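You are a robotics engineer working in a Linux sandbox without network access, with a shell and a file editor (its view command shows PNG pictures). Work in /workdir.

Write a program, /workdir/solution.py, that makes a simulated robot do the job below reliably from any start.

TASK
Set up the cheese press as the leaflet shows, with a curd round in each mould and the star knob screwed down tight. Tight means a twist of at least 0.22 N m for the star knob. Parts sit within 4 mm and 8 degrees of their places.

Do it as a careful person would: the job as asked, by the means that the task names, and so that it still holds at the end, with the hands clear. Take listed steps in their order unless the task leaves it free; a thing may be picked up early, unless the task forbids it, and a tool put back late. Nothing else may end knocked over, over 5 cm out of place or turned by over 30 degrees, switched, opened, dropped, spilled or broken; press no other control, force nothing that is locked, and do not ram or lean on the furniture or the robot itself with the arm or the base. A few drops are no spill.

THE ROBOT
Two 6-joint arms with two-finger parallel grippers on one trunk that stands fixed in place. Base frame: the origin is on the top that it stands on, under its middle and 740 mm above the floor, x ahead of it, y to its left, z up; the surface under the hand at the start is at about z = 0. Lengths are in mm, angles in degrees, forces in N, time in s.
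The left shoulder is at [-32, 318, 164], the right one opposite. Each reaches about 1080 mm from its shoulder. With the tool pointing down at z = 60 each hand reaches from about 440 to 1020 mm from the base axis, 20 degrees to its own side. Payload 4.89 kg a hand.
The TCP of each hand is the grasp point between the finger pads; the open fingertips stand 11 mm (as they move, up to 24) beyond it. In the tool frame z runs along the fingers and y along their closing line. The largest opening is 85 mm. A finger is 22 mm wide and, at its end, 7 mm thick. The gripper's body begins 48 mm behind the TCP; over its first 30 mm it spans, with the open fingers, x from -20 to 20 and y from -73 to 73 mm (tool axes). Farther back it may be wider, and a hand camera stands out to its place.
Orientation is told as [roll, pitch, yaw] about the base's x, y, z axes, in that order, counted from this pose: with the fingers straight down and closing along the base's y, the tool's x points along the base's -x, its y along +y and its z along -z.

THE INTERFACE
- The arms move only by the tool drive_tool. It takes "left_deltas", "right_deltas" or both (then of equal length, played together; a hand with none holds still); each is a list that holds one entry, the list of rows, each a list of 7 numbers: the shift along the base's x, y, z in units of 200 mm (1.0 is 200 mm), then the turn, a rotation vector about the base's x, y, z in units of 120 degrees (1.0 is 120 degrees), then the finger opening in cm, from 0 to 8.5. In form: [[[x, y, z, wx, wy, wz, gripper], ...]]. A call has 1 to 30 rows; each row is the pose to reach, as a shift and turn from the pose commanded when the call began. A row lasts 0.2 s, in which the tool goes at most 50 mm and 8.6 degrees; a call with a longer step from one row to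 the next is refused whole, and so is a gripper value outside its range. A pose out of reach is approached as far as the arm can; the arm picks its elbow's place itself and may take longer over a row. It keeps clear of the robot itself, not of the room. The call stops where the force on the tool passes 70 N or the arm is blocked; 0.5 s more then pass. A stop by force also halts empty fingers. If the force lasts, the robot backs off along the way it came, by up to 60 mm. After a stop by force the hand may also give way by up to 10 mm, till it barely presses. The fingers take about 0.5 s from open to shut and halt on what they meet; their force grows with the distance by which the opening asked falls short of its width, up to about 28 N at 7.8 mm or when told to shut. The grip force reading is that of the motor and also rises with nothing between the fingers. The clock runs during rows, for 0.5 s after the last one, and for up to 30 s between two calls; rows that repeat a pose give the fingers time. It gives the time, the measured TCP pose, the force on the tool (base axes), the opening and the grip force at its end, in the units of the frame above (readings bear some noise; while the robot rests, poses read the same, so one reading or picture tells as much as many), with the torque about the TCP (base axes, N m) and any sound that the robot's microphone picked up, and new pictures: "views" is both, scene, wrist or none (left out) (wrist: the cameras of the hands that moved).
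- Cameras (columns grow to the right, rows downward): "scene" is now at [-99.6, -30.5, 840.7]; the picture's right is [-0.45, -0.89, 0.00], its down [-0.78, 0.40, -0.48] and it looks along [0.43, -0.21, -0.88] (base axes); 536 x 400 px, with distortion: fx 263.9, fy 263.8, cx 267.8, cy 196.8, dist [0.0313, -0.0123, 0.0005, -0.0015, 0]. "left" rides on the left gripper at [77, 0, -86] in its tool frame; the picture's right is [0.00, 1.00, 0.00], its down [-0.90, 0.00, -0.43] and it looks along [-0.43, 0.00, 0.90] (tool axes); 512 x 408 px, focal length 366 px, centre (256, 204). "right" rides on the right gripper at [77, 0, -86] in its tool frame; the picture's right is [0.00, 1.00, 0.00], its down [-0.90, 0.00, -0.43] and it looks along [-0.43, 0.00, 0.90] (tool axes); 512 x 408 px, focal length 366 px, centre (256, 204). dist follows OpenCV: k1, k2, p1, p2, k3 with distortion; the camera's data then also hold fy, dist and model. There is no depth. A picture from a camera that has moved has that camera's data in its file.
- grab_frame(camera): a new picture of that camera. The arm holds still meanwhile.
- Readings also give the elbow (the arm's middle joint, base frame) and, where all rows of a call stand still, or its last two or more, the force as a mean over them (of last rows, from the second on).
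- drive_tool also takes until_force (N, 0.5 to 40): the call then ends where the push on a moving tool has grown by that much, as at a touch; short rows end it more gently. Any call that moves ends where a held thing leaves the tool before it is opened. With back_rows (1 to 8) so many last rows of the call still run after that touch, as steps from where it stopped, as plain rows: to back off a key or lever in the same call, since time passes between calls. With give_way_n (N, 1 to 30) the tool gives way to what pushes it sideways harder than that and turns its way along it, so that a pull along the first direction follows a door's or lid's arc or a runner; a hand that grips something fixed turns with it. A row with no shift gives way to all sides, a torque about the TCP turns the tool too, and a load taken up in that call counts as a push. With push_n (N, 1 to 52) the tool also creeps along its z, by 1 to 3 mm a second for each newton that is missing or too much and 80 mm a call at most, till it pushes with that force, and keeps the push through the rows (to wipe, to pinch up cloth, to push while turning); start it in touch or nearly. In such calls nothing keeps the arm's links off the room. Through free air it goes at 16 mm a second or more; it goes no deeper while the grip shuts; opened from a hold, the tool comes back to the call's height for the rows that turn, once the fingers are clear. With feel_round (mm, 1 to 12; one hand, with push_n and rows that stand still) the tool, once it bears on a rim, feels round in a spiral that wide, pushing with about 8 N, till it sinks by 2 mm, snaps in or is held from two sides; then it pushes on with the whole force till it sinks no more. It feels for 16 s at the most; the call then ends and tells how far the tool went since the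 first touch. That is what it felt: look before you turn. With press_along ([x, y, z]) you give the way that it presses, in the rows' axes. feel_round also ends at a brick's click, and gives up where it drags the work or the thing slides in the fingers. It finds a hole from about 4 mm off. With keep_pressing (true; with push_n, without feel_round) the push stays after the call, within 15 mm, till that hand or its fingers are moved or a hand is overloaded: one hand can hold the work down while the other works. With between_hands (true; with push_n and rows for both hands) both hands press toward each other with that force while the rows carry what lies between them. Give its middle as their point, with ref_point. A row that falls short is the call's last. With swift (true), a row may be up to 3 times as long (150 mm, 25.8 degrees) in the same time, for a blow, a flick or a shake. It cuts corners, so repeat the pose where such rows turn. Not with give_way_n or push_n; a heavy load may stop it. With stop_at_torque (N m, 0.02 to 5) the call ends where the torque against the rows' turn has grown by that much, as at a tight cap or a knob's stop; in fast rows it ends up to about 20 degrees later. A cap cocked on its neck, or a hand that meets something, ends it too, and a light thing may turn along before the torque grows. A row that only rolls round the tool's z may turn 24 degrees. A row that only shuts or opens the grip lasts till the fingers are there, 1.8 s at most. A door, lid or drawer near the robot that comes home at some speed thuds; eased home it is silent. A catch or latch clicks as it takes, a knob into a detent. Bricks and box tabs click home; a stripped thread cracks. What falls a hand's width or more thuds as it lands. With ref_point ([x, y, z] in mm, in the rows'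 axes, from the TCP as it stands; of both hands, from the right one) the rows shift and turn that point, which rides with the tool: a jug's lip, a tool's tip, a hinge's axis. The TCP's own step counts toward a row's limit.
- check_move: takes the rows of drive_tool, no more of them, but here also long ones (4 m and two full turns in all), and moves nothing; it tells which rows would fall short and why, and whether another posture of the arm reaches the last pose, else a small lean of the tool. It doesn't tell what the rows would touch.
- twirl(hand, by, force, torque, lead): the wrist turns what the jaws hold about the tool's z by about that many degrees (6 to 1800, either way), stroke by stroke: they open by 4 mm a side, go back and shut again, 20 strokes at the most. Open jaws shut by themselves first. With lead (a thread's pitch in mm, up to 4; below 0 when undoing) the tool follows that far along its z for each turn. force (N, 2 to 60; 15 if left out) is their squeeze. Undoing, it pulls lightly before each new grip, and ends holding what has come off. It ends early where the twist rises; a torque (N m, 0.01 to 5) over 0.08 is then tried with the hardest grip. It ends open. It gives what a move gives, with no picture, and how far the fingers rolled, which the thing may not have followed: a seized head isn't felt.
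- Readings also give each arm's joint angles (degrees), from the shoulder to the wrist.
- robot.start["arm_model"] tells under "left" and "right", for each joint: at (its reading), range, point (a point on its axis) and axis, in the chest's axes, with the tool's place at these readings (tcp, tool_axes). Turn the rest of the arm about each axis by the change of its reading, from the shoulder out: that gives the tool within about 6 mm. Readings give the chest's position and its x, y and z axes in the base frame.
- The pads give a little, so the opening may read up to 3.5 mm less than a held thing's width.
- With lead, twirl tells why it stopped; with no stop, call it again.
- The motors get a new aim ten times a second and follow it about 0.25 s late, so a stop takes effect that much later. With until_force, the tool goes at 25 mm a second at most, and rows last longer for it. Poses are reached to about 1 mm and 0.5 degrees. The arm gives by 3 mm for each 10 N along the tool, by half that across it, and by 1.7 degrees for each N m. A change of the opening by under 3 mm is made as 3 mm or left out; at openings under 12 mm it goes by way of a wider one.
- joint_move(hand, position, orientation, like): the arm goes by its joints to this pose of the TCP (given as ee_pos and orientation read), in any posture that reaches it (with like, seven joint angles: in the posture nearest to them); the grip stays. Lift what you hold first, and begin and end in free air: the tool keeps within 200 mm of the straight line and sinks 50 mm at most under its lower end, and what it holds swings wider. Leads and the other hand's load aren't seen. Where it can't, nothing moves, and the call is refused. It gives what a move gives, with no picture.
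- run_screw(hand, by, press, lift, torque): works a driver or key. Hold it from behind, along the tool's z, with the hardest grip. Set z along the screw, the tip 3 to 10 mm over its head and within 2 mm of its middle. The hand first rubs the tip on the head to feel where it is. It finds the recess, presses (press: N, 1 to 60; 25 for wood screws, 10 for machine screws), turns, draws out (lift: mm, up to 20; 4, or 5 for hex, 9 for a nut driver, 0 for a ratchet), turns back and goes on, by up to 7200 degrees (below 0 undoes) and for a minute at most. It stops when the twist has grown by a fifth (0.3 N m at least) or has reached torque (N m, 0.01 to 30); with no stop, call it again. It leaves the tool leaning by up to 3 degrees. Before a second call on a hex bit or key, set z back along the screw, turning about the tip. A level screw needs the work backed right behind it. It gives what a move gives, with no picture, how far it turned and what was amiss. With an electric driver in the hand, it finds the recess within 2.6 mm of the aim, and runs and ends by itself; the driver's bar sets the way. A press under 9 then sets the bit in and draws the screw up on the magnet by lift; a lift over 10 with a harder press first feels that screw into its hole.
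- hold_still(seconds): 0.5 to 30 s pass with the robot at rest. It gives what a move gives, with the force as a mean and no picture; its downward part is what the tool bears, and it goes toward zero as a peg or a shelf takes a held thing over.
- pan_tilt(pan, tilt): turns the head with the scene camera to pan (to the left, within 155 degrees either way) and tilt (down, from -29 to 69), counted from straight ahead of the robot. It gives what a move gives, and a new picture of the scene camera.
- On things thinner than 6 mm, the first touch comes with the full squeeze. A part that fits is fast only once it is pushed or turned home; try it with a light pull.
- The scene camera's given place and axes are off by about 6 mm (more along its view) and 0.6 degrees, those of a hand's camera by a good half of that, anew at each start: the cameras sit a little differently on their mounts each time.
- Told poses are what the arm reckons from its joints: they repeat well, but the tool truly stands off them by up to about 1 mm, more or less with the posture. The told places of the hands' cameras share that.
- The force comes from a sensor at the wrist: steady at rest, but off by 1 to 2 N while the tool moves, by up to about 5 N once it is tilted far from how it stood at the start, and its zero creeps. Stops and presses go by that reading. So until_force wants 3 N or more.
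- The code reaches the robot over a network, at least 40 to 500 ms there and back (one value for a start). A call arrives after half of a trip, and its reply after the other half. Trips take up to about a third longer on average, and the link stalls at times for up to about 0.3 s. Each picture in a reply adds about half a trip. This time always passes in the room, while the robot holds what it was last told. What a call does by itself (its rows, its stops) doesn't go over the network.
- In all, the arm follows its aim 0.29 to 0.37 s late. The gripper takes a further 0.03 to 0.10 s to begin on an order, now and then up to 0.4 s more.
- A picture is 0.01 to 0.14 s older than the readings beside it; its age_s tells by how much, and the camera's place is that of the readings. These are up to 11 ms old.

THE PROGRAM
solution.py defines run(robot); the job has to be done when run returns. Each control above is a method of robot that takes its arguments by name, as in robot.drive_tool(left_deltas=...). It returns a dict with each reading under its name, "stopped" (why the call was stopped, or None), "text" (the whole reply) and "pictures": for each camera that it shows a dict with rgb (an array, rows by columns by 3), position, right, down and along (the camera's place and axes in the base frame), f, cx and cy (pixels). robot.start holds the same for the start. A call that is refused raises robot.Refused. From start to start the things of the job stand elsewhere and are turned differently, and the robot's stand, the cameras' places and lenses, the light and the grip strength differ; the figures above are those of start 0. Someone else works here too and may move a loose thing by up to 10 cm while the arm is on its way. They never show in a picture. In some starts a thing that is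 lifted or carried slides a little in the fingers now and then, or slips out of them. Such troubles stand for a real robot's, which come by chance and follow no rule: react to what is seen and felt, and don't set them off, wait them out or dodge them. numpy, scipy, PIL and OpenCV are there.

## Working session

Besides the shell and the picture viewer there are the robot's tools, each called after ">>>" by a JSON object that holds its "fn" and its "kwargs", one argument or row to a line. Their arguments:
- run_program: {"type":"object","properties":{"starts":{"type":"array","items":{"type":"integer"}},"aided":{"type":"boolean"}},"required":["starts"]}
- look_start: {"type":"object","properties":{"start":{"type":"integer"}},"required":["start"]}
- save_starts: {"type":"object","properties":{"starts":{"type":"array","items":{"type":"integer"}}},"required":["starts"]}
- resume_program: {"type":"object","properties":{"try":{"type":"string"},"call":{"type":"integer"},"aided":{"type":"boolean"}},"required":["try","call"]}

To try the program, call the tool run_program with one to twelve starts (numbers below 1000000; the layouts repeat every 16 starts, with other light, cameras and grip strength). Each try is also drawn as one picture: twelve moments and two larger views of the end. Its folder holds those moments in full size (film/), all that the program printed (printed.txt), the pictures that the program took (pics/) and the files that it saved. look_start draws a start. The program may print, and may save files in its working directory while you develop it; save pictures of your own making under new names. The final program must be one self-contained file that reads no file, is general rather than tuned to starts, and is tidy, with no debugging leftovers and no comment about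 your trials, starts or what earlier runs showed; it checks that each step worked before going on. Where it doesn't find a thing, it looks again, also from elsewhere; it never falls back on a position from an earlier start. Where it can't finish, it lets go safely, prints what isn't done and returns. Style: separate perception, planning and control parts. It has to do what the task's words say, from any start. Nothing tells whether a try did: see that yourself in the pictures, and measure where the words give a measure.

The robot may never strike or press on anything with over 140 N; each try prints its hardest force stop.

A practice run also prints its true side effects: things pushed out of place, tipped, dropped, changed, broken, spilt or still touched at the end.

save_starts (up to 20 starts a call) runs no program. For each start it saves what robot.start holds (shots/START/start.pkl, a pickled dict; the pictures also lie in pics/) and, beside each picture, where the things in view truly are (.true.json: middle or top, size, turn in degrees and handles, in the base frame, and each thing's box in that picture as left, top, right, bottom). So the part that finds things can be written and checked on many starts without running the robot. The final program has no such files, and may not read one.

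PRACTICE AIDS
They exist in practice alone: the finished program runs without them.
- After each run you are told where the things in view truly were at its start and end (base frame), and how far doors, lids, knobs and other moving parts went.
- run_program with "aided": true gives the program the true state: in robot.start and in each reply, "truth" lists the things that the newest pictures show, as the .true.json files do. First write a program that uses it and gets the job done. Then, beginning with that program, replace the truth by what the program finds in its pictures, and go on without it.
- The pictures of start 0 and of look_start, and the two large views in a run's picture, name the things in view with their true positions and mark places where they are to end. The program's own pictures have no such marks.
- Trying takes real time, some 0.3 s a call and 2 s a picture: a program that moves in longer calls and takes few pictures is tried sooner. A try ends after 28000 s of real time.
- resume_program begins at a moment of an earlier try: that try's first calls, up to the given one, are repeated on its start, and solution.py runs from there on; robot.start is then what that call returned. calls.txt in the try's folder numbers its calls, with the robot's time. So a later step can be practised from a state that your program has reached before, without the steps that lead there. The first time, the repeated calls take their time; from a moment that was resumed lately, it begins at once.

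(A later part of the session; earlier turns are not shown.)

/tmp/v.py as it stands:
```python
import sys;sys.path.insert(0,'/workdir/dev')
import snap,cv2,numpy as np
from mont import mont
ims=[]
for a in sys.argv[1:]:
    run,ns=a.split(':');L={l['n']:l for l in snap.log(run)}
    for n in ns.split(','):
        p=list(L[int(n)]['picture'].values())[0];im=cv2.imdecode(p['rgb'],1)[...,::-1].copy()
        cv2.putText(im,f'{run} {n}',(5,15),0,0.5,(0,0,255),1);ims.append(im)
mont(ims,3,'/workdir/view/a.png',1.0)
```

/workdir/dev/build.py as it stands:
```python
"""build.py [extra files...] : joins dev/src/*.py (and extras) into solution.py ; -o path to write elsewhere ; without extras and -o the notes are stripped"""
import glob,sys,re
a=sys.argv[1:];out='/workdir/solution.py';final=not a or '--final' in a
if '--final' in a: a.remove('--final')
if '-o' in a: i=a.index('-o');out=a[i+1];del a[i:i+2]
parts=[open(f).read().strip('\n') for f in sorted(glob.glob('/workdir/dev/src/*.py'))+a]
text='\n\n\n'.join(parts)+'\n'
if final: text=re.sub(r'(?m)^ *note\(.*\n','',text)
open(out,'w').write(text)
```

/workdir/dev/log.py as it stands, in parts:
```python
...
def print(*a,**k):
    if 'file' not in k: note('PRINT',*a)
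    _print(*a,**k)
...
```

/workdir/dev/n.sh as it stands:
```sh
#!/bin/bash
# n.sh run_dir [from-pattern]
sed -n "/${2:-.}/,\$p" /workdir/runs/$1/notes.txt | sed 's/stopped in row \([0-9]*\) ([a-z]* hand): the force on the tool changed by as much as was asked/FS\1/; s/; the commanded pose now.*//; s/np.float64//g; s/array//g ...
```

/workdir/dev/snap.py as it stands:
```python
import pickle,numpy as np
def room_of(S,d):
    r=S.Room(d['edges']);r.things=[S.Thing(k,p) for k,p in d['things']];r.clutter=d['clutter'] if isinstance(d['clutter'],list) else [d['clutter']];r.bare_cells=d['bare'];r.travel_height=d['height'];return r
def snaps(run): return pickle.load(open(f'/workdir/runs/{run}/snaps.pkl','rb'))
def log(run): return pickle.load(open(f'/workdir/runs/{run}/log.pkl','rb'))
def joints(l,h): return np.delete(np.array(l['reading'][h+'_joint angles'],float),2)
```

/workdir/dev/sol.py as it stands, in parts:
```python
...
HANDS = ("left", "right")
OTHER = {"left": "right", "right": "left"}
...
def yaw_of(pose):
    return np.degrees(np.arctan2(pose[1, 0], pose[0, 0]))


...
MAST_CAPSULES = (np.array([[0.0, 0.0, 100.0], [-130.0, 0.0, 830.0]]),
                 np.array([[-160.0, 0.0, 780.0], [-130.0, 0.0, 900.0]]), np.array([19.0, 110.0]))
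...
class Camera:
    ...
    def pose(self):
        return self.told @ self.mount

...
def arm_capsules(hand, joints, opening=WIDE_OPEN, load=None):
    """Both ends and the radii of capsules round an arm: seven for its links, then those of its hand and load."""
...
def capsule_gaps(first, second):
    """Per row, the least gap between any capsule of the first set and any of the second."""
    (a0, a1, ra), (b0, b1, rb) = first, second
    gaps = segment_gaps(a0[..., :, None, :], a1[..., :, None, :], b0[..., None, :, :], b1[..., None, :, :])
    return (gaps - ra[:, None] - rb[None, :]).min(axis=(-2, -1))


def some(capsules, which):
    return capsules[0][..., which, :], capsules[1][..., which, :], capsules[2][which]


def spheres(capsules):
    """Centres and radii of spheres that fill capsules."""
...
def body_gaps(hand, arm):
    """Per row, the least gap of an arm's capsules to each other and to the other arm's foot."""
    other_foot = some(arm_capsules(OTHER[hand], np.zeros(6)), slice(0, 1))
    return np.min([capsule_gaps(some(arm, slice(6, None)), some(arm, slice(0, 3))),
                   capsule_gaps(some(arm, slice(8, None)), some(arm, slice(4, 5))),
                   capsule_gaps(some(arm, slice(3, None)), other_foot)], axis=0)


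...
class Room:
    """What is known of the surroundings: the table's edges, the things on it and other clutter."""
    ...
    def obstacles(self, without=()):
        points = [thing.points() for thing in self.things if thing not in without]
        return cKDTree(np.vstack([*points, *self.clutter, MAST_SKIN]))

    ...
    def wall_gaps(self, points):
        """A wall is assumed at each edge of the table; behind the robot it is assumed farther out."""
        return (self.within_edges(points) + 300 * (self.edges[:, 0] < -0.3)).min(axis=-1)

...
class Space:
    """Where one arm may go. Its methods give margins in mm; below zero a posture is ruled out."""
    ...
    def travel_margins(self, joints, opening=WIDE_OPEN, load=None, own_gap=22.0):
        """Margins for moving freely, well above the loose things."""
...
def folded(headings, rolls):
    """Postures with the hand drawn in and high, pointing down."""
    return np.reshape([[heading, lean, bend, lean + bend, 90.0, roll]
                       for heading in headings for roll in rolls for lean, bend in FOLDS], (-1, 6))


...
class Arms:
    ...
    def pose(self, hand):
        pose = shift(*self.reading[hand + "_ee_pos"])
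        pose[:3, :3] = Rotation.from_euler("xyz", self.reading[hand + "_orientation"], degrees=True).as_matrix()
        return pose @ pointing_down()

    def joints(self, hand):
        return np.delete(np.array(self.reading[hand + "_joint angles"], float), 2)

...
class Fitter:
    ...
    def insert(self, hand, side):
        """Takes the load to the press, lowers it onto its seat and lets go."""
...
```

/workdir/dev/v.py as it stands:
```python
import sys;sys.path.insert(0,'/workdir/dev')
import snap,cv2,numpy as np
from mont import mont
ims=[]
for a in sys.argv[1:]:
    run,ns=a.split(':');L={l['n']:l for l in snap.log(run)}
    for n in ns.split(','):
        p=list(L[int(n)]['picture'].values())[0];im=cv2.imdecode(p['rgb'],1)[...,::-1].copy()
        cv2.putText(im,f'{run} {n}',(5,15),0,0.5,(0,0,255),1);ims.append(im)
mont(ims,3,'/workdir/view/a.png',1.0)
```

>>> {"fn": "run_program", "kwargs": {
  "starts": [86,71,72,74,75,76,77,78]
}}

```text
start 86: the program ran to its end; ended at 907 s after 341 calls; force stops 0; side effects: none; picture: runs/047_start86/film.png
truly, at the start (base frame, mm): drip pan middle [13.0, -299.0, 12.0], turned 38.0 degrees; cheese mould middle [322.0, -46.0, 28.0], turned -60.0 degrees; curd round middle [440.0, -448.0, 26.0], turned 11.0 degrees; cheese mould middle [85.0, -79.0, 28.0], turned 178.0 degrees; curd round middle [451.0, -642.0, 23.0], turned 105.0 degrees; wooden follower middle [603.0, -582.0, 26.0], turned -12.0 degrees; press bar middle [378.0, -166.0, 8.0], turned -179.0 degrees; press spring middle [682.0, -437.0, 15.0], turned 81.0 degrees; thrust washer middle [576.0, -320.0, 5.0], turned -162.0 degrees; star knob middle [436.0, -291.0, 11.0], turned 27.0 degrees; leaflet middle [643.0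, -59.0, 133.0], turned -59.0 degrees; press base middle [272.0, -294.0, 91.0], turned -45.0 degrees
truly, at the end (base frame, mm): drip pan middle [271.0, -294.0, 37.0], turned -45.0 degrees; cheese mould middle [236.0, -257.0, 57.0], turned 60.0 degrees; wooden follower middle [235.0, -258.0, 104.0], turned -154.0 degrees; cheese mould middle [308.0, -331.0, 57.0], turned 84.0 degrees; wooden follower middle [308.0, -331.0, 104.0], turned 2.0 degrees; press bar middle [270.0, -294.0, 120.0], turned 135.0 degrees; thrust washer middle [270.0, -295.0, 163.0], turned -135.0 degrees; star knob middle [271.0, -294.0, 178.0], turned -98.0 degrees; press base middle [271.0, -294.0, 91.0], turned -45.0 degrees; cheese slate middle [442.0, -511.0, 3.0], turned -20.0 degrees; drying board middle [547.0, -400.0, 14.0], turned -45.0 degrees
A viewpoint was left out: there is no free way for the left arm.
A viewpoint was left out: there is no free way for the left arm.
Setback: the hand was stopped on its way to the pan.
Setback: the curd has slipped out of the fingers.
The press is set up and its knob is tight.

start 71: the program ran to its end; ended at 907 s after 341 calls; force stops 0; side effects: none; picture: runs/047_start71/film.png
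truly, at the start (base frame, mm): drip pan middle [0.0, -229.0, 12.0], turned -89.0 degrees; cheese mould middle [228.0, 116.0, 28.0], turned -71.0 degrees; wooden follower middle [480.0, -168.0, 26.0], turned 90.0 degrees; cheese mould middle [180.0, -7.0, 28.0], turned -169.0 degrees; curd round middle [603.0, -480.0, 23.0], turned 175.0 degrees; wooden follower middle [493.0, -384.0, 26.0], turned -46.0 degrees; press bar middle [317.0, -124.0, 8.0], turned -45.0 degrees; press spring middle [667.0, -261.0, 15.0], turned -22.0 degrees; thrust washer middle [415.0, -94.0, 5.0], turned -81.0 degrees; star knob middle [340.0, -594.0, 11.0], turned 49.0 degrees; leaflet middle [614.0, 39.0, 133.0], turned -47.0 degrees; press base middle [271.0, -224.0, 91.0], turned -45.0 degrees; drying board middle [547.0, -330.0, 14.0], turned -45.0 degrees; cheese slate middle [411.0, -420.0, 3.0], turned -45.0 degrees
truly, at the end (base frame, mm): drip pan middle [270.0, -223.0, 37.0], turned -45.0 degrees; cheese mould middle [233.0, -185.0, 57.0], turned 171.0 degrees; curd round middle [308.0, -261.0, 56.0], turned -73.0 degrees; wooden follower middle [308.0, -260.0, 104.0], turned 120.0 degrees; cheese mould middle [307.0, -260.0, 57.0], turned 134.0 degrees; wooden follower middle [233.0, -186.0, 104.0], turned -1.0 degrees; press bar middle [271.0, -224.0, 120.0], turned -45.0 degrees; press spring middle [270.0, -225.0, 143.0], turned 22.0 degrees; thrust washer middle [272.0, -224.0, 163.0], turned -96.0 degrees; star knob middle [271.0, -224.0, 178.0], turned 2.0 degrees; press base middle [271.0, -224.0, 91.0], turned -45.0 degrees; cheese slate middle [411.0, -420.0, 3.0], turned -45.0 degrees; drying board middle [547.0, -330.0, 14.0], turned -45.0 degrees
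Setback: the left arm was stopped: stopped in row 6 (left hand): the held thing left the tool; the commanded pose is now the measured one.
Setback: the mould has slipped out of the fingers.
A rest was left out: there is no free way for the right arm.
A rest was left out: there is no free way for the right arm.
A rest was left out: there is no free way for the right arm.
A rest was left out: there is no free way for the right arm.
A rest was left out: there is no free way for the right arm.
A rest was left out: there is no free way for the right arm.
A rest was left out: there is no free way for the right arm.
A rest was left out: there is no free way for the right arm.
A rest was left out: there is no free way for the right arm.
A rest was left out: there is no free way for the right arm.
A rest was left out: there is no free way for the right arm.
A rest was left out: there is no free way for the right arm.
Setback: something is in the way of the curd.
The press is set up and its knob is tight.

start 72: the program ran to its end; ended at 997 s after 357 calls; force stops 0; side effects: none; picture: runs/047_start72/film.png
truly, at the start (base frame, mm): drip pan middle [248.0, 253.0, 12.0], turned 4.0 degrees; cheese mould middle [238.0, 366.0, 28.0], turned 82.0 degrees; curd round middle [125.0, -177.0, 29.0], turned -91.0 degrees; wooden follower middle [102.0, 14.0, 26.0], turned -83.0 degrees; cheese mould middle [467.0, 245.0, 28.0], turned -91.0 degrees; curd round middle [105.0, 95.0, 23.0], turned 159.0 degrees; wooden follower middle [260.0, -179.0, 26.0], turned -89.0 degrees; press bar middle [436.0, 36.0, 8.0], turned -145.0 degrees; press spring middle [357.0, -85.0, 15.0], turned 29.0 degrees; thrust washer middle [525.0, -255.0, 5.0], turned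 8.0 degrees; star knob middle [268.0, -306.0, 11.0], turned -139.0 degrees; leaflet middle [672.0, 103.0, 133.0], turned -78.0 degrees; mortar middle [769.0, -545.0, 45.0], turned -20.0 degrees; drying board middle [354.0, -220.0, 14.0], turned -90.0 degrees
truly, at the end (base frame, mm): drip pan middle [235.0, 50.0, 37.0], turned -90.0 degrees; cheese mould middle [235.0, -2.0, 57.0], turned 94.0 degrees; wooden follower middle [234.0, 103.0, 105.0], turned -83.0 degrees; cheese mould middle [234.0, 103.0, 57.0], turned -91.0 degrees; curd round middle [234.0, 103.0, 56.0], turned -56.0 degrees; wooden follower middle [235.0, -2.0, 104.0], turned -59.0 degrees; press bar middle [234.0, 51.0, 120.0], turned -90.0 degrees; press spring middle [233.0, 49.0, 143.0], turned 25.0 degrees; star knob middle [234.0, 50.0, 178.0], turned 161.0 degrees; press base middle [234.0, 50.0, 91.0], turned -90.0 degrees; cheese slate middle [147.0, -193.0, 3.0], turned -100.0 degrees; drying board middle [354.0, -220.0, 14.0], turned -90.0 degrees
Setback: the hand was stopped on its way to the pan.
Setback: the right arm was stopped: stopped in row 10 (right hand): the held thing left the tool; the commanded pose is now the measured one.
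Setback: the curd has slipped out of the fingers.
The press is set up and its knob is tight.

start 74: the program ran to its end; ended at 843 s after 327 calls; force stops 0; side effects: none; picture: runs/047_start74/film.png
truly, at the start (base frame, mm): drip pan middle [25.0, 169.0, 12.0], turned -179.0 degrees; cheese mould middle [451.0, -135.0, 28.0], turned -152.0 degrees; wooden follower middle [279.0, -220.0, 26.0], turned -90.0 degrees; cheese mould middle [327.0, 200.0, 28.0], turned -83.0 degrees; curd round middle [547.0, -311.0, 23.0], turned -106.0 degrees; wooden follower middle [-4.0, -181.0, 26.0], turned 55.0 degrees; press bar middle [355.0, -44.0, 8.0], turned -91.0 degrees; thrust washer middle [426.0, -337.0, 5.0], turned 5.0 degrees; mortar middle [769.0, -645.0, 45.0], turned -20.0 degrees; press base middle [234.0, -50.0, 91.0], turned -90.0 degrees; drying board middle [354.0, -320.0, 14.0], turned -90.0 degrees; leaflet middle [754.0, -12.0, 133.0], turned -85.0 degrees
truly, at the end (base frame, mm): drip pan middle [233.0, -48.0, 37.0], turned 90.0 degrees; cheese mould middle [234.0, 3.0, 57.0], turned -77.0 degrees; wooden follower middle [232.0, -100.0, 104.0], turned -75.0 degrees; cheese mould middle [232.0, -100.0, 57.0], turned -157.0 degrees; wooden follower middle [234.0, 3.0, 104.0], turned 40.0 degrees; press bar middle [233.0, -49.0, 120.0], turned -91.0 degrees; press spring middle [235.0, -49.0, 143.0], turned 90.0 degrees; star knob middle [234.0, -49.0, 178.0], turned 165.0 degrees; press base middle [234.0, -49.0, 91.0], turned -90.0 degrees; cheese slate middle [194.0, -288.0, 3.0], turned -90.0 degrees; drying board middle [354.0, -320.0, 14.0], turned -90.0 degrees
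Setback: the spring is not between the fingers.
The press is set up and its knob is tight.

start 75: the program ran to its end; ended at 825 s after 322 calls; force stops 0; side effects: none; picture: runs/047_start75/film.png
truly, at the start (base frame, mm): drip pan middle [60.0, 251.0, 12.0], turned 169.0 degrees; cheese mould middle [276.0, 191.0, 28.0], turned -52.0 degrees; curd round middle [206.0, -397.0, 23.0], turned -171.0 degrees; wooden follower middle [292.0, -432.0, 26.0], turned 59.0 degrees; cheese mould middle [422.0, 233.0, 28.0], turned 58.0 degrees; curd round middle [-31.0, -301.0, 23.0], turned -179.0 degrees; wooden follower middle [229.0, -255.0, 26.0], turned -90.0 degrees; press bar middle [372.0, -62.0, 8.0], turned 68.0 degrees; press spring middle [284.0, -97.0, 15.0], turned 84.0 degrees; thrust washer middle [221.0, -167.0, 5.0], turned 95.0 degrees; star knob middle [7.0, -105.0, 11.0], turned 59.0 degrees; leaflet middle [680.0, -50.0, 133.0], turned -73.0 degrees; press base middle [184.0, 0.0, 91.0], turned -90.0 degrees; drying board middle [304.0, -270.0, 14.0], turned -90.0 degrees; mortar middle [719.0, -595.0, 45.0], turned -20.0 degrees
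truly, at the end (base frame, mm): drip pan middle [182.0, -1.0, 37.0], turned -90.0 degrees; cheese mould middle [182.0, -54.0, 57.0], turned -111.0 degrees; curd round middle [183.0, 49.0, 56.0], turned 28.0 degrees; wooden follower middle [183.0, 51.0, 104.0], turned 90.0 degrees; cheese mould middle [183.0, 50.0, 57.0], turned 133.0 degrees; curd round middle [181.0, -56.0, 55.0], turned -146.0 degrees; wooden follower middle [183.0, -53.0, 104.0], turned -75.0 degrees; press bar middle [184.0, 0.0, 120.0], turned 90.0 degrees; press spring middle [184.0, 0.0, 143.0], turned 40.0 degrees; thrust washer middle [183.0, 1.0, 163.0], turned 35.0 degrees; star knob middle [183.0, 0.0, 178.0], turned -87.0 degrees; press base middle [183.0, 0.0, 91.0], turned -90.0 degrees; cheese slate middle [144.0, -237.0, 3.0], turned -90.0 degrees; drying board middle [304.0, -270.0, 14.0], turned -90.0 degrees
A rest was left out: there is no free way for the left arm.
The press is set up and its knob is tight.

start 76: the program ran to its end; ended at 895 s after 346 calls; force stops 0; side effects: none; picture: runs/047_start76/film.png
truly, at the start (base frame, mm): drip pan middle [16.0, -240.0, 12.0], turned 128.0 degrees; cheese mould middle [88.0, 149.0, 28.0], turned -132.0 degrees; curd round middle [368.0, -372.0, 29.0], turned -48.0 degrees; wooden follower middle [423.0, -312.0, 26.0], turned -45.0 degrees; cheese mould middle [198.0, -9.0, 28.0], turned -93.0 degrees; curd round middle [481.0, -445.0, 29.0], turned 91.0 degrees; wooden follower middle [573.0, -121.0, 26.0], turned 172.0 degrees; press bar middle [438.0, -124.0, 8.0], turned -67.0 degrees; press spring middle [372.0, -161.0, 15.0], turned 59.0 degrees; star knob middle [538.0, -545.0, 11.0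], turned 74.0 degrees; leaflet middle [682.0, 102.0, 133.0], turned -45.0 degrees; cheese slate middle [411.0, -420.0, 3.0], turned -45.0 degrees; drying board middle [547.0, -330.0, 14.0], turned -45.0 degrees; press base middle [271.0, -224.0, 91.0], turned -45.0 degrees
truly, at the end (base frame, mm): drip pan middle [270.0, -223.0, 37.0], turned 135.0 degrees; cheese mould middle [308.0, -260.0, 57.0], turned -132.0 degrees; wooden follower middle [308.0, -260.0, 104.0], turned -30.0 degrees; cheese mould middle [233.0, -186.0, 57.0], turned -76.0 degrees; curd round middle [235.0, -185.0, 55.0], turned -179.0 degrees; wooden follower middle [234.0, -187.0, 104.0], turned 145.0 degrees; press bar middle [272.0, -224.0, 120.0], turned -45.0 degrees; press spring middle [270.0, -223.0, 143.0], turned -17.0 degrees; thrust washer middle [271.0, -223.0, 163.0], turned -77.0 degrees; star knob middle [271.0, -224.0, 178.0], turned -21.0 degrees; press base middle [271.0, -224.0, 91.0], turned -45.0 degrees; cheese slate middle [411.0, -420.0, 3.0], turned -45.0 degrees
Setback: the pan has slipped out of the fingers.
The press is set up and its knob is tight.

start 77: the program ran to its end; ended at 910 s after 326 calls; force stops 0; side effects: none; picture: runs/047_start77/film.png
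truly, at the start (base frame, mm): drip pan middle [5.0, -223.0, 12.0], turned 60.0 degrees; cheese mould middle [322.0, -92.0, 28.0], turned 39.0 degrees; curd round middle [382.0, -500.0, 29.0], turned -137.0 degrees; wooden follower middle [452.0, -227.0, 26.0], turned -55.0 degrees; cheese mould middle [165.0, -21.0, 28.0], turned -100.0 degrees; curd round middle [417.0, -565.0, 27.0], turned -10.0 degrees; wooden follower middle [597.0, -266.0, 26.0], turned 31.0 degrees; press bar middle [415.0, -133.0, 8.0], turned -114.0 degrees; press spring middle [535.0, -548.0, 15.0], turned -156.0 degrees; star knob middle [460.0, -346.0, 19.0], turned 63.0 degrees; leaflet middle [666.0, -4.0, 133.0], turned -58.0 degrees; cheese slate middle [413.0, -488.0, 3.0], turned -46.0 degrees; drying board middle [540.0, -385.0, 14.0], turned -38.0 degrees; press base middle [272.0, -294.0, 91.0], turned -45.0 degrees
truly, at the end (base frame, mm): drip pan middle [271.0, -293.0, 37.0], turned 135.0 degrees; cheese mould middle [307.0, -330.0, 57.0], turned -4.0 degrees; wooden follower middle [307.0, -330.0, 104.0], turned -41.0 degrees; cheese mould middle [234.0, -255.0, 57.0], turned -24.0 degrees; wooden follower middle [235.0, -255.0, 104.0], turned 46.0 degrees; press bar middle [271.0, -294.0, 120.0], turned -46.0 degrees; press spring middle [272.0, -293.0, 143.0], turned -112.0 degrees; star knob middle [271.0, -294.0, 178.0], turned -81.0 degrees; press base middle [271.0, -294.0, 91.0], turned -45.0 degrees; cheese slate middle [413.0, -488.0, 3.0], turned -46.0 degrees; drying board middle [540.0, -385.0, 14.0], turned -38.0 degrees
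A rest was left out: there is no free way for the right arm.
A rest was left out: there is no free way for the right arm.
A rest was left out: there is no free way for the right arm.
The press is set up and its knob is tight.

start 78: the program ran to its end; ended at 538 s after 188 calls; force stops 0; side effects: none; picture: runs/047_start78/film.png
truly, at the start (base frame, mm): drip pan middle [206.0, 220.0, 12.0], turned -88.0 degrees; cheese mould middle [437.0, 268.0, 28.0], turned 53.0 degrees; curd round middle [286.0, -501.0, 23.0], turned -150.0 degrees; wooden follower middle [449.0, -284.0, 26.0], turned -44.0 degrees; cheese mould middle [49.0, 187.0, 28.0], turned -79.0 degrees; curd round middle [202.0, -437.0, 26.0], turned 34.0 degrees; wooden follower middle [422.0, -190.0, 26.0], turned 86.0 degrees; press bar middle [417.0, 26.0, 8.0], turned 34.0 degrees; press spring middle [276.0, -362.0, 9.0], turned 91.0 degrees; thrust washer middle [199.0, -315.0, 11.0], turned 29.0 degrees; star knob middle [28.0, -148.0, 11.0], turned -158.0 degrees; leaflet middle [723.0, -71.0, 133.0], turned -70.0 degrees
truly, at the end (base frame, mm): drip pan middle [233.0, -50.0, 37.0], turned 90.0 degrees; cheese mould middle [233.0, 3.0, 57.0], turned -49.0 degrees; curd round middle [286.0, -501.0, 23.0], turned -150.0 degrees; wooden follower middle [449.0, -284.0, 26.0], turned -44.0 degrees; cheese mould middle [233.0, -101.0, 57.0], turned -124.0 degrees; wooden follower middle [422.0, -190.0, 26.0], turned 86.0 degrees; press bar middle [417.0, 26.0, 8.0], turned 34.0 degrees; press spring middle [276.0, -362.0, 9.0], turned 91.0 degrees; thrust washer middle [199.0, -315.0, 11.0], turned 29.0 degrees; star knob middle [28.0, -148.0, 11.0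], turned -158.0 degrees
e right arm.
A viewpoint was left out: there is no free way for the right arm.
A viewpoint was left out: there is no free way for the right arm.
A viewpoint was left out: there is no free way for the right arm.
A viewpoint was left out: there is no free way for the right arm.
A viewpoint was left out: there is no free way for the right arm.
A viewpoint was left out: there is no free way for the right arm.
A viewpoint was left out: there is no free way for the right arm.
A viewpoint was left out: there is no free way for the right arm.
A viewpoint was left out: there is no free way for the right arm.
A viewpoint was left out: there is no free way for the right arm.
A viewpoint was left out: there is no free way for the right arm.
A viewpoint was left out: there is no free way for the right arm.
A viewpoint was left out: there is no free way for the right arm.
A viewpoint was left out: there is no free way for the right arm.
A viewpoint was left out: there is no free way for the right arm.
A viewpoint was left out: there is no free way for the right arm.
Setback: there is no free way for the right arm.
Setback: there is no free way for the right arm.
Setback: there is no free way for the right arm.
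Setback: there is no free way for the right arm.
Setback: there is no free way for the right arm.
Setback: there is no free way for the right arm.
Setback: there is no free way for the right arm.
Setback: there is no free way for the right arm.
Setback: there is no free way for the right arm.
Setback: there is no free way for the right arm.
Setback: there is no free way for the right arm.
Setback: there is no free way for the right arm.
Setback: there is no free way for the right arm.
Setback: there is no free way for the right arm.
Setback: there is no free way for the right arm.
Setback: there is no free way for the right arm.
Setback: there is no free way for the right arm.
Setback: there is no free way for the right arm.
Setback: there is no free way for the right arm.
Setback: there is no free way for the right arm.
Setback: there is no free way for the right arm.
Setback: there is no free way for the right arm.
Setback: there is no free way for the right arm.
Setback: there is no free way for the right arm.
Setback: there is no free way for the right arm.
Setback: there is no free way for the right arm.
Setback: there is no free way for the right arm.
Stopped: the curd could not be fitted. Not done: curd, curd, follower, follower, bar, spring, washer, knob.
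```

```bash
cd /workdir; dev/n.sh 047_start78 "." 190 | awk '!s[$0]++' | head -90
```

```text
41@88 PRINT A viewpoint was left out: there is no free way for the right arm.
72@188 rest left [0. -5. 40. 35. 90. 80.5] -85
73@194 PRINT A viewpoint was left out: there is no free way for the right arm.
111@309 PRINT A viewpoint was left out: there is no free way for the right arm.
123@357 STEP pan
123@357 plan pan left 0 0 30 59
125@362 locate pan [[0.9, 0.9]]
125@362 hover pan 1.0 [205.3 221.8 -0.5] 0.1
128@368 down 0.74 [-0.4 -0.1 1.5]
129@370 grip {} z 29.3 F [0.1, 0.6, -1.0] T [-0.18, 0.01, 0.02] w 2.8 16.6 
131@372 held [0.77, 0.74, 0.78, 0.71] 6 0.78 [-0. 0.4 -0. ] [0. 0. -0.1] 2.8
134@379 held [0.48, 0.4, 0.62, 0.49] 30 0.73 [3. -0.5 -1. ] [0.1 -0.1 0.3] 2.8
134@379 guide base 0.88 [0.2 0.1 -0. ]
137@384 held [0.8, 0.72, 0.81, 0.73] 6 0.81 [-0.1 -0. -0. ] [0. 0. -0.1] 2.8
139@388 lowered 147.0 -0.2
140@394 lowered 10.0 0.2
141@396 lowered 0.0 0.3
142@398 grip {} z 54.9 F [-0.2, 0.4, 0.4] T [-0.05, -0.01, 0.02] w 8.0 0.1 
144@401 placed 1 0.87 [0.4 0.1 -0.1] [-0.2 0. -0.3] [0.99]
144@401 STEP mould
144@401 plan mould left 0 1 30 63
146@406 locate mould [[0.91, 0.91]]
146@406 hover mould 4.0 [436.7 269.4 -0.1] 0.0
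149@411 down 0.75 [0.1 -0.3 0.7]
150@413 grip {} z 52.0 F [-0.1, 0.7, 0.3] T [-0.11, -0.01, 0.01] w 57.3 20.4 
152@415 held [0.64, 0.61, 0.68, 0.63] 6 0.68 [-0.7 1.1 -0.1] [0. -0. -0.] 57.3
154@420 held [0.45, 0.35, 0.42, 0.46] 30 0.69 [1.1 -2.2 0.1] [0. 0.2 -0. ] 57.3
154@420 guide pan 0.83 [0.2 0.1 -0.2]
158@430 held [0.77, 0.66, 0.77, 0.67] 6 0.77 [-0.4 0.2 -0. ] [-0. -0. 0.] 57.3
160@433 lowered 0.0 3.2
161@433 held [0.72, 0.62, 0.72, 0.56] 6 0.72 [-0. 0.2 -0.1] [-0. -0. 0.] 57.3
162@451 feel_round {'feel_round': 4.0, 'push_n': 8.0, 'press_along': [0, 0, -1]} z 79.5 F [0.3, -3.2, 5.9] T [-0.12, 0.01, 0.07] w 57.3 20.7 
162@451 text: ['the left tool went since the first touch: [-3.6, 0.4, -1.4]']
162@451 lowered 0.0 -2.3
163@453 grip {} z 79.5 F [-0.6, 0.6, 0.3] T [-0.09, -0.08, 0.02] w 66.8 0.1 
165@456 placed 1 0.93 [-2.6 0.1 -0.3] [-0.3 -0.1 -0. ] [0.76]
165@456 STEP mould
165@456 plan mould right 0 -1 30 51
165@456 rest left [64. -22. 62. 40. 90. -80.5] -30
166@460 PRINT Setback: there is no free way for the right arm.
166@460 plan mould right 0 -1 30 51
166@460 plan mould right 0 -1 30 50
166@460 rest left [80. -22. 62. 40. 90. -80.5] 38
167@492 PRINT Setback: there is no free way for the right arm.
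167@492 plan mould left 15 -1 30 55
169@502 locate mould [[0.9, 0.9]]
169@502 hover mould 2.7 [48.3 188.1 0. ] 0.0
172@507 down 0.81 [0.2 -0. 0.4]
173@509 grip {} z 54.0 F [-0.5, 0.2, -0.2] T [-0.04, -0.05, -0.02] w 57.5 20.4 
175@511 held [0.59, 0.68, 0.71, 0.7] 6 0.71 [-0.6 0.1 -0.3] [-0. 0. -0.] 57.5
177@514 held [0.68, 0.66, 0.69, 0.53] 6 0.69 [-0. -1. -0.1] [-0. 0. -0.] 57.5
177@514 guide pan 0.82 [-1.5 0.2 0.2]
181@524 held [0.8, 0.72, 0.8, 0.73] 6 0.8 [0.3 -0.1 -0. ] [-0. 0.1 -0. ] 57.5
183@528 lowered 0.0 0.7
184@529 lowered 0.0 -0.8
185@530 grip {} z 82.9 F [-1.3, 0.5, 1.0] T [-0.11, -0.13, -0.02] w 67.2 0.2 
187@533 placed 1 0.94 [0.1 0.3 -0.2] [-0.2 -0. 0. ] [0.65]
187@533 STEP curd
187@533 plan curd right 0 -1 30 64
187@533 rest left [0. -5. 40. 35. 90. -70.] -80
188@538 PRINT Setback: there is no free way for the right arm.
188@538 plan curd right 0 -1 30 64
188@538 plan curd right 0 -1 30 63
188@538 plan curd right 0 -1 30 60
188@538 plan curd right 0 -1 30 48
188@538 plan curd right 0 -1 30 47
188@538 plan curd right -15 1 30 52
188@538 plan curd right -15 1 30 53
188@538 plan curd right 15 1 30 54
188@538 plan curd right 15 1 30 55
188@538 PRINT Stopped: the curd could not be fitted. Not done: curd, curd, follower, follower, bar, spring, washer, knob.
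```

```bash
cd /workdir; for r in 047_start86 047_start72 047_start76; do echo == $r; grep -A16 "STEP pan" runs/$r/notes.txt | sed 's/; the commanded.*//; s/the force on the tool changed.*/FS/' | cut -c1-200; done; echo; dev/n.sh 047_start71 STEP 170 | grep -B14 -A16 "in the way of the curd" | grep -v "A rest was"
```

```text
== 047_start86
75@221 STEP pan
75@221 plan pan left 0 0 30 56
77@226 locate pan [[0.92, 0.92]]
77@226 hover pan 2.5 [  12.7 -300.9   -0.2] 0.0
79@233        feel {'until_force': 5.0} z 42.8 F [0.4, -0.6, -1.0] T [0.07, 0.08, 0.0] w 7.2 0.0 stopped in row 25 (left hand): FS
79@233 PRINT Setback: the hand was stopped on its way to the pan.
80@235 plan pan left 0 0 30 51
83@242 locate pan [[0.11, 0.11], [1.05, 0.88]]
83@242 hover pan 95.1 [   3.3 -207.9    0.3] 0.0
83@242 plan pan left 0 0 26 56
85@244 locate pan [[0.88, 0.88]]
85@244 hover pan 0.6 [   3.1 -208.3    0.5] 0.0
87@251        feel {'until_force': 5.0} z 30.4 F [0.0, -0.6, -0.8] T [0.09, 0.03, 0.01] w 7.2 0.1  
88@251 down 0.83 [-0.4 -0.4  1. ]
89@253        grip {} z 30.4 F [0.6, -0.3, -0.6] T [0.16, 0.04, -0.04] w 3.2 18.1  
91@255 held [0.81, 0.7, 0.83, 0.73] 6 0.83 [ 0.8  1.  -0. ] [ 0.1  0.  -0.7] 2.8
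93@259 held [0.54, 0.47, 0.77, 0.68] 6 0.77 [-0.5 -1.6  0. ] [ 0.1 -0.   0.2] 2.8
== 047_start72
77@222 STEP pan
77@222 plan pan left 0 0 17 61
79@227 locate pan [[0.85, 0.85]]
79@227 hover pan 1.5 [246.8 252.7   0.1] 0.0
81@235        feel {'until_force': 5.0} z 44.4 F [-0.7, -0.1, 2.3] T [0.06, -0.05, -0.01] w 6.7 0.0 stopped in row 24 (left hand): FS
81@235 PRINT Setback: the hand was stopped on its way to the pan.
82@238 plan pan left 0 0 13 61
85@245 locate pan [[0.19, 0.19], [0.92, 0.72], [0.97, 0.81], [0.97, 0.81], [0.98, 0.82], [0.99, 0.83], [0.96, 0.79], [0.98, 0.82]]
85@245 hover pan 82.6 [170.5 229.    0.4] 0.0
85@245 plan pan left 0 0 17 61
87@249 locate pan [[0.83, 0.83]]
87@249 hover pan 0.5 [170.8 228.9   0.5] 0.0
89@257        feel {'until_force': 5.0} z 30.3 F [-0.5, 0.6, 0.6] T [-0.07, -0.09, 0.0] w 6.7 0.1  
90@257 down 0.74 [0.  0.2 0.8]
91@259        grip {} z 30.3 F [-0.2, 0.4, 0.8] T [-0.1, 0.01, 0.01] w 2.9 35.9  
93@261 held [0.74, 0.62, 0.74, 0.62] 6 0.74 [-0.5 -0.6 -0. ] [-0.  0. -0.] 2.9
95@266 held [0.53, 0.47, 0.49, 0.53] 30 0.62 [-2.1  0.1  0.2] [ 0.  -0.2  0. ] 2.9
== 047_start76
78@207 STEP pan
78@207 plan pan left 0 0 30 49
78@207 rest right [-160.   -22.    62.    40.    90.   119.7] 26
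81@214 locate pan [[0.94, 0.94]]
81@214 hover pan 1.5 [  14.  -241.    -0.3] 0.0
83@222        feel {'until_force': 5.0} z 30.1 F [0.2, 0.0, 1.8] T [-0.01, 0.0, 0.03] w 8.0 0.1 stopped in row 25 (left hand): FS
84@222 down 0.84 [0.1 0.  1.1]
85@223        grip {} z 30.1 F [-1.0, 1.9, 1.4] T [0.0, 0.03, -0.12] w 3.1 15.7  
87@225 held [0.17, 0.09, 0.2, 0.1] 80 0.2 [ 0.5 -0.2  0. ] [-0.  -0.  -0.3] 5.6
88@230        grip {} z 152.8 F [0.5, 0.1, 0.1] T [-0.02, 0.08, -0.02] w 8.0 0.0  
88@230 PRINT Setback: the pan has slipped out of the fingers.
100@244 locate pan [[0.93, 0.93]]
100@244 find 150.0 left 6 []
100@244 plan pan left 0 0 30 61
102@250 locate pan [[0.93, 0.93]]
102@250 hover pan 0.7 [   5.8 -206.5   -0.1] 0.0
104@257        feel {'until_force': 5.0} z 30.2 F [0.7, 0.5, 3.7] T [0.01, 0.14, 0.03] w 7.7 0.0  

172@427 rest right [32. -5. 40. 35. 90. 119.9] 61
172@427 rest right [48. -22. 62. 40. 90. 119.9] 61
172@427 rest right [64. -22. 62. 40. 90. 119.9] 27
172@427 rest right [64. -5. 40. 35. 90. 119.9] 27
172@427 rest right [80. -22. 62. 40. 90. 119.9] 27
174@461 held [0.71, 0.6, 0.7, 0.6] 6 0.71 [-0.2 0.1 -0. ] [-0. 0. -0.] 42.8
174@461 guide mould 0.91 [-0.4 1.5 -0.1]
176@463 feel {'until_force': 5.0} z 255.4 F [-0.3, 0.7, -0.8] T [-0.11, -0.03, 0.02] w 42.8 1.6 stopped in row 1 (left hand): the held thing left the tool; the commanded 
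176@463 PRINT Setback: something is in the way of the curd.
178@464 held [0.52, 0.63, 0.6, 0.63] 30 0.67 [0.3 -0. 2. ] [0.1 0.3 -0. ] 42.8
178@464 rest right [-128. -5. 40. 35. 90. 119.9] 61
181@469 held [0.71, 0.63, 0.72, 0.62] 6 0.72 [0.1 -0.5 -0. ] [0. -0. -0.] 42.8
181@469 guide mould 0.91 [-0.2 0.2 -0.1]
184@476 held [0.75, 0.66, 0.75, 0.66] 6 0.75 [0.5 0.1 -0. ] [0. 0. -0.] 42.8
186@480 lowered 43.5 0.6
187@481 lowered 30.5 -0.6
188@483 lowered 20.5 0.2
189@484 grip {} z 113.1 F [-0.3, -0.1, 0.5] T [0.02, -0.03, 0.03] w 57.6 0.0 
191@487 placed 1 0.59 [0.2 -1. -0.2] [-0.1 -0.3 -0. ] [0.94]
191@487 STEP curd
191@487 plan curd right 0 1 30 61
191@487 rest left [0. -5. 40. 35. 90. -120.] -64
194@499 locate curd [[0.83, 0.83]]
194@499 hover curd 4.4 [601.1 -481.5 0.4] 0.0
197@504 down 0.81 [0.1 -0.3 -0.2]
```

```bash
cd /workdir/dev; export OMP_NUM_THREADS=1 OPENBLAS_NUM_THREADS=1; python3 build.py -o sol.py; cat > t36.py <<'E'
import sys;sys.path.insert(0,'/workdir/dev')
import snap,numpy as np,sol as S
from sol import *
np.set_printoptions(precision=1,suppress=True,linewidth=200)
run='047_start78';L=snap.log(run);sn=snap.snaps(run);print(list(sn))
for l in L:
    if 'right' in l['picture'] or l['n']>120 and l['n']<130: print(l['n'],l['tag'],snap.joints(l,'right'),l['reading']['right_ee_pos'],l['reading']['right_orientation'])
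room=snap.room_of(S,sn[187]);print(room.edges,room.travel_height)
for t in room.things: print(t.kind,t.pose[:3,3],round(yaw_of(t.pose)))
for h in room.clutter: print(len(h),h.min(0),h.max(0))
l=L[-1];q=snap.joints(l,'right');ql=folded([0],[-70])[-1]
sp=Space(room,'right',(),ql)
print(q,sp.travel_margins(q))
arm=arm_capsules('right',q)
c,r=spheres(some(arm,slice(1,None)))
print('body',body_gaps('right',arm),'mast',capsule_gaps(some(arm,slice(2,None)),MAST_CAPSULES),'wall',(room.wall_gaps(c)-r).min(),'obst',(sp.obstacles.query(c)[0]-r).min(),'other',capsule_gaps(some(arm,slice(1,None)),sp.other_arm))
E
python3 t36.py; python3 v.py 047_start76:84,87
```

```text
[123, 144, 165, 187]
121 view_from [-92.9 -14.2 103.3  89.2  90.  -92.9] [174.0, -814.4, 340.1] [0.0, 0.0, 0.0]
123 view_from [-92.9 -14.2 103.3  89.2  90.  -92.9] [174.0, -814.4, 340.1] [0.0, 0.0, 0.0]
125 reach [-93.  -14.2 103.3  89.2  90.  -92.9] [174.0, -814.4, 340.1] [0.0, 0.0, 0.0]
128 take [-92.9 -14.2 103.3  89.2  90.  -92.9] [174.0, -814.4, 340.1] [0.0, 0.0, 0.0]
[[  1.   0. 910.]
 [  0.   1. 690.]
 [ -1.   0. 150.]
 [ -0.  -1. 800.]] 70.0
leaflet [726. -74.   0.] -70
base [233.9 -47.9   0.4] 90
board [ 332.7 -310.5   -0.5] 90
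slate [ 211.2 -334.9    0.2] 84
bar [418.   28.6   0.2] 34
follower [ 449.6 -283.3    0.1] 0
follower [ 422.9 -188.9    0.2] 0
curd [ 286.1 -502.1   -0.2] 0
knob [  26.  -146.6    0.5] 22
washer [ 198.4 -314.1    6. ] 0
spring [ 268.  -355.     9.7] 0
pan [232.9 -47.5  25.5] 90
mould [232.2   4.4  29.4] 90
mould [232.6 -99.1  29.4] 90
602 [730. 520.  15.] [810. 630. 143.]
[-92.9 -14.2 103.3  89.2  90.  -92.9] [-124.8]
body [121.5] mast [295.2] wall -89.8449437832029 obst 81.4725645622519 other [475.4]
```

View /workdir/view/a.png

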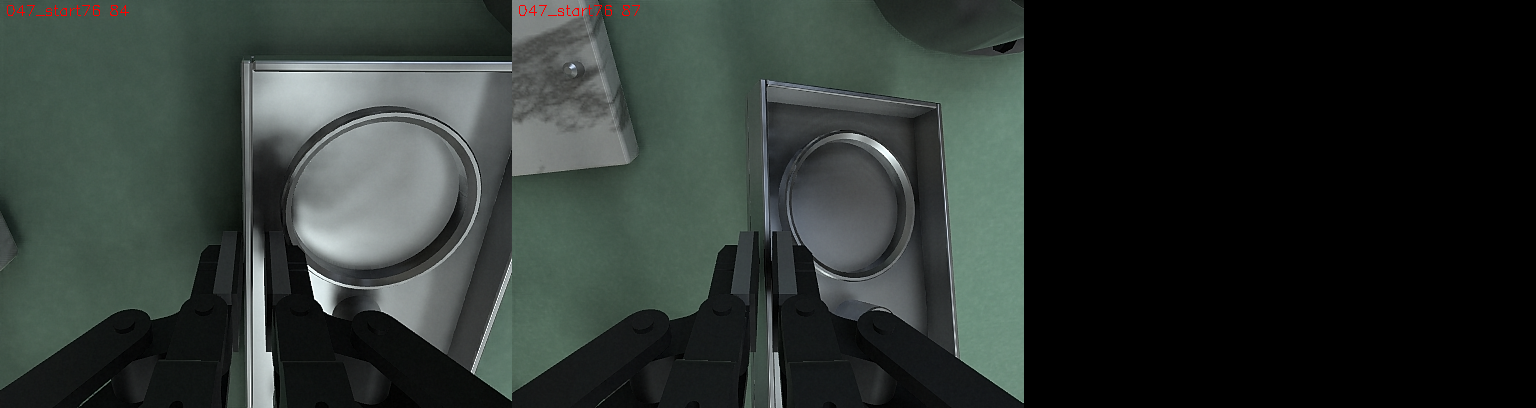

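```bash
cd /workdir/dev; export OMP_NUM_THREADS=1 OPENBLAS_NUM_THREADS=1; cat > t37.py <<'E'
import sys,glob,os;sys.path.insert(0,'/workdir/dev')
import snap,numpy as np,sol as S
from sol import *
np.set_printoptions(precision=0,suppress=True,linewidth=200)
for d in sorted(glob.glob('/workdir/runs/04[1-7]*_start*')):
    run=os.path.basename(d)
    try: L=snap.log(run);sn=snap.snaps(run)
    except Exception: continue
    if not L or L[0]['tag']!='prepare' or not sn: continue
    room=Room(list(sn.values())[0]['edges']);l=L[0];o=[]
    for h in HANDS:
        q=snap.joints(l,h);arm=arm_capsules(h,q);c,r=spheres(some(arm,slice(1,None)))
        m=Space(room,h,(),snap.joints(l,OTHER[h])).travel_margins(q)[0]
        o.append(f"{h} {np.array(l['reading'][h+'_ee_pos'])} m {m:.0f} wall {(room.wall_gaps(c)-r).min()-35:.0f}")
    print(run,int(run.split('start')[1])%16,*o,room.edges[:,2],flush=True)
E
python3 t37.py | sort -k2,2n
```

```text
043_start48 0 left [472. -53. 340.] m 27 wall 169 right [ 320. -794.  340.] m 26 wall 201 [ 672.  339.  396. 1160.]
046_start64 0 left [473. -34. 340.] m 26 wall 158 right [ 364. -530.  340.] m 26 wall 355 [ 672.  346.  396. 1117.]
043_start49 1 left [561.  -1. 340.] m 25 wall 81 right [ 207. -924.  340.] m 26 wall 68 [ 665.  346.  389. 1167.]
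046_start65 1 left [381. -74. 356.] m 30 wall 220 right [ 207. -919.  347.] m 30 wall 64 [ 658.  354.  382. 1146.]
041_start34 2 left [466. -91. 340.] m 26 wall 187 right [ 410. -509.  340.] m 26 wall 349 [ 665.  346.  396. 1146.]
043_start50 2 left [385. -56. 340.] m 26 wall 221 right [ 391. -533.  340.] m 26 wall 356 [ 672.  354.  389. 1160.]
046_start66 2 left [474. -15. 340.] m 26 wall 147 right [ 350. -900.  340.] m 26 wall 154 [ 672.  339.  403. 1160.]
043_start51 3 left [474. -17. 339.] m 26 wall 190 right [ 307. -780.  340.] m 26 wall 154 [ 714.  396.  346. 1103.]
046_start67 3 left [474. -29. 340.] m 26 wall 190 right [ 291. -768.  340.] m 26 wall 157 [ 707.  389.  346. 1082.]
043_start52 4 left [558. -53. 340.] m 26 wall 131 right [ 364. -516.  340.] m 26 wall 340 [ 686.  354.  375. 1160.]
046_start68 4 left [474. -35. 340.] m 25 wall 165 right [ 437. -475.  340.] m 26 wall 329 [ 679.  346.  389. 1138.]
043_start53 5 left [387. -32. 340.] m 26 wall 242 right [ 428. -415.  352.] m 30 wall 262 [707. 516. 346. 983.]
046_start69 5 left [560.  38. 340.] m 26 wall 117 right [ 513. -575.  340.] m 26 wall 154 [ 724.  507.  344. 1020.]
043_start54 6 left [473. -47. 339.] m 26 wall 158 right [ 350. -888.  341.] m 27 wall 155 [ 665.  339.  396. 1146.]
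046_start70 6 left [561.  -4. 340.] m 27 wall 83 right [ 349. -900.  340.] m 26 wall 148 [ 665.  346.  396. 1138.]
047_start86 6 left [474. -25. 340.] m 26 wall 159 right [ 351. -892.  340.] m 26 wall 153 [ 679.  346.  396. 1174.]
043_start55 7 left [467. -84. 343.] m 29 wall 231 right [ 386. -453.  340.] m 26 wall 274 [ 714.  382.  346. 1096.]
047_start71 7 left [466. -92. 340.] m 26 wall 222 right [ 349. -544.  346.] m 30 wall 302 [ 705.  392.  348. 1088.]
041_start40 8 left [523. 204. 340.] m 25 wall 309 right [ 517. -328.  340.] m 26 wall 170 [930. 800. 140. 710.]
044_start56 8 left [544. 135. 340.] m 26 wall 257 right [ 623. -290.  340.] m 25 wall 178 [900. 770. 150. 690.]
047_start72 8 left [573. 233. 340.] m 27 wall 269 right [ 583. -343.  340.] m 26 wall 146 [940. 820. 140. 700.]
041_start41 9 left [387. -35. 346.] m 30 wall 258 right [ 432. -527.  349.] m 30 wall 297 [ 721.  403.  339. 1103.]
044_start57 9 left [466. -88. 340.] m 26 wall 234 right [ 356. -508.  340.] m 26 wall 318 [ 714.  410.  354. 1089.]
044_start58 10 left [474. -16. 340.] m 26 wall 216 right [ 467. -614.  340.] m 26 wall 50 [900. 700. 150. 780.]
047_start74 10 left [386. -41. 347.] m 30 wall 203 right [ 547. -586.  340.] m 26 wall 62 [900. 690. 140. 790.]
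041_start43 11 left [547. 124. 339.] m 25 wall 224 right [ 566. -416.  340.] m 26 wall 142 [870. 740. 190. 750.]
044_start59 11 left [559.  50. 350.] m 30 wall 202 right [ 524. -410.  340.] m 26 wall 150 [860. 750. 200. 750.]
047_start75 11 left [473.  30. 340.] m 26 wall 267 right [ 465. -388.  348.] m 30 wall 150 [860. 750. 200. 730.]
041_start44 12 left [560. -27. 340.] m 26 wall 123 right [ 471. -492.  340.] m 27 wall 303 [ 693.  403.  354. 1096.]
044_start60 12 left [473. -34. 340.] m 26 wall 206 right [ 480. -554.  340.] m 26 wall 270 [ 721.  396.  339. 1096.]
047_start76 12 left [556. -69. 340.] m 26 wall 141 right [ 360. -543.  340.] m 26 wall 312 [ 686.  389.  361. 1124.]
041_start45 13 left [474. -20. 340.] m 27 wall 135 right [ 423. -494.  340.] m 26 wall 335 [ 658.  339.  389. 1124.]
044_start61 13 left [560. -12. 340.] m 26 wall 94 right [ 359. -480.  340.] m 26 wall 345 [ 672.  346.  396. 1167.]
047_start77 13 left [473. -44. 340.] m 26 wall 178 right [ 390. -501.  340.] m 27 wall 334 [ 686.  368.  382. 1124.]
041_start46 14 left [385. -53. 340.] m 26 wall 203 right [ 302. -775.  340.] m -68 wall -68 [691. 151. 812. 917.]
044_start62 14 left [471. -57. 340.] m 26 wall 214 right [ 304. -777.  340.] m -88 wall -88 [910. 700. 150. 800.]
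047_start78 14 left [596. -36. 340.] m 26 wall 207 right [ 174. -814.  340.] m -125 wall -125 [910. 690. 150. 800.]
041_start47 15 left [560. -32. 340.] m 26 wall 147 right [ 377. -531.  340.] m 26 wall 311 [ 714.  396.  346. 1096.]
044_start63 15 left [471. -58. 340.] m 26 wall 207 right [ 358. -498.  340.] m 26 wall 307 [ 707.  396.  346. 1096.]
046_start79 15 left [474.  11. 340.] m 27 wall 190 right [ 429. -454.  340.] m 26 wall 291 [ 728.  396.  361. 1131.]
```

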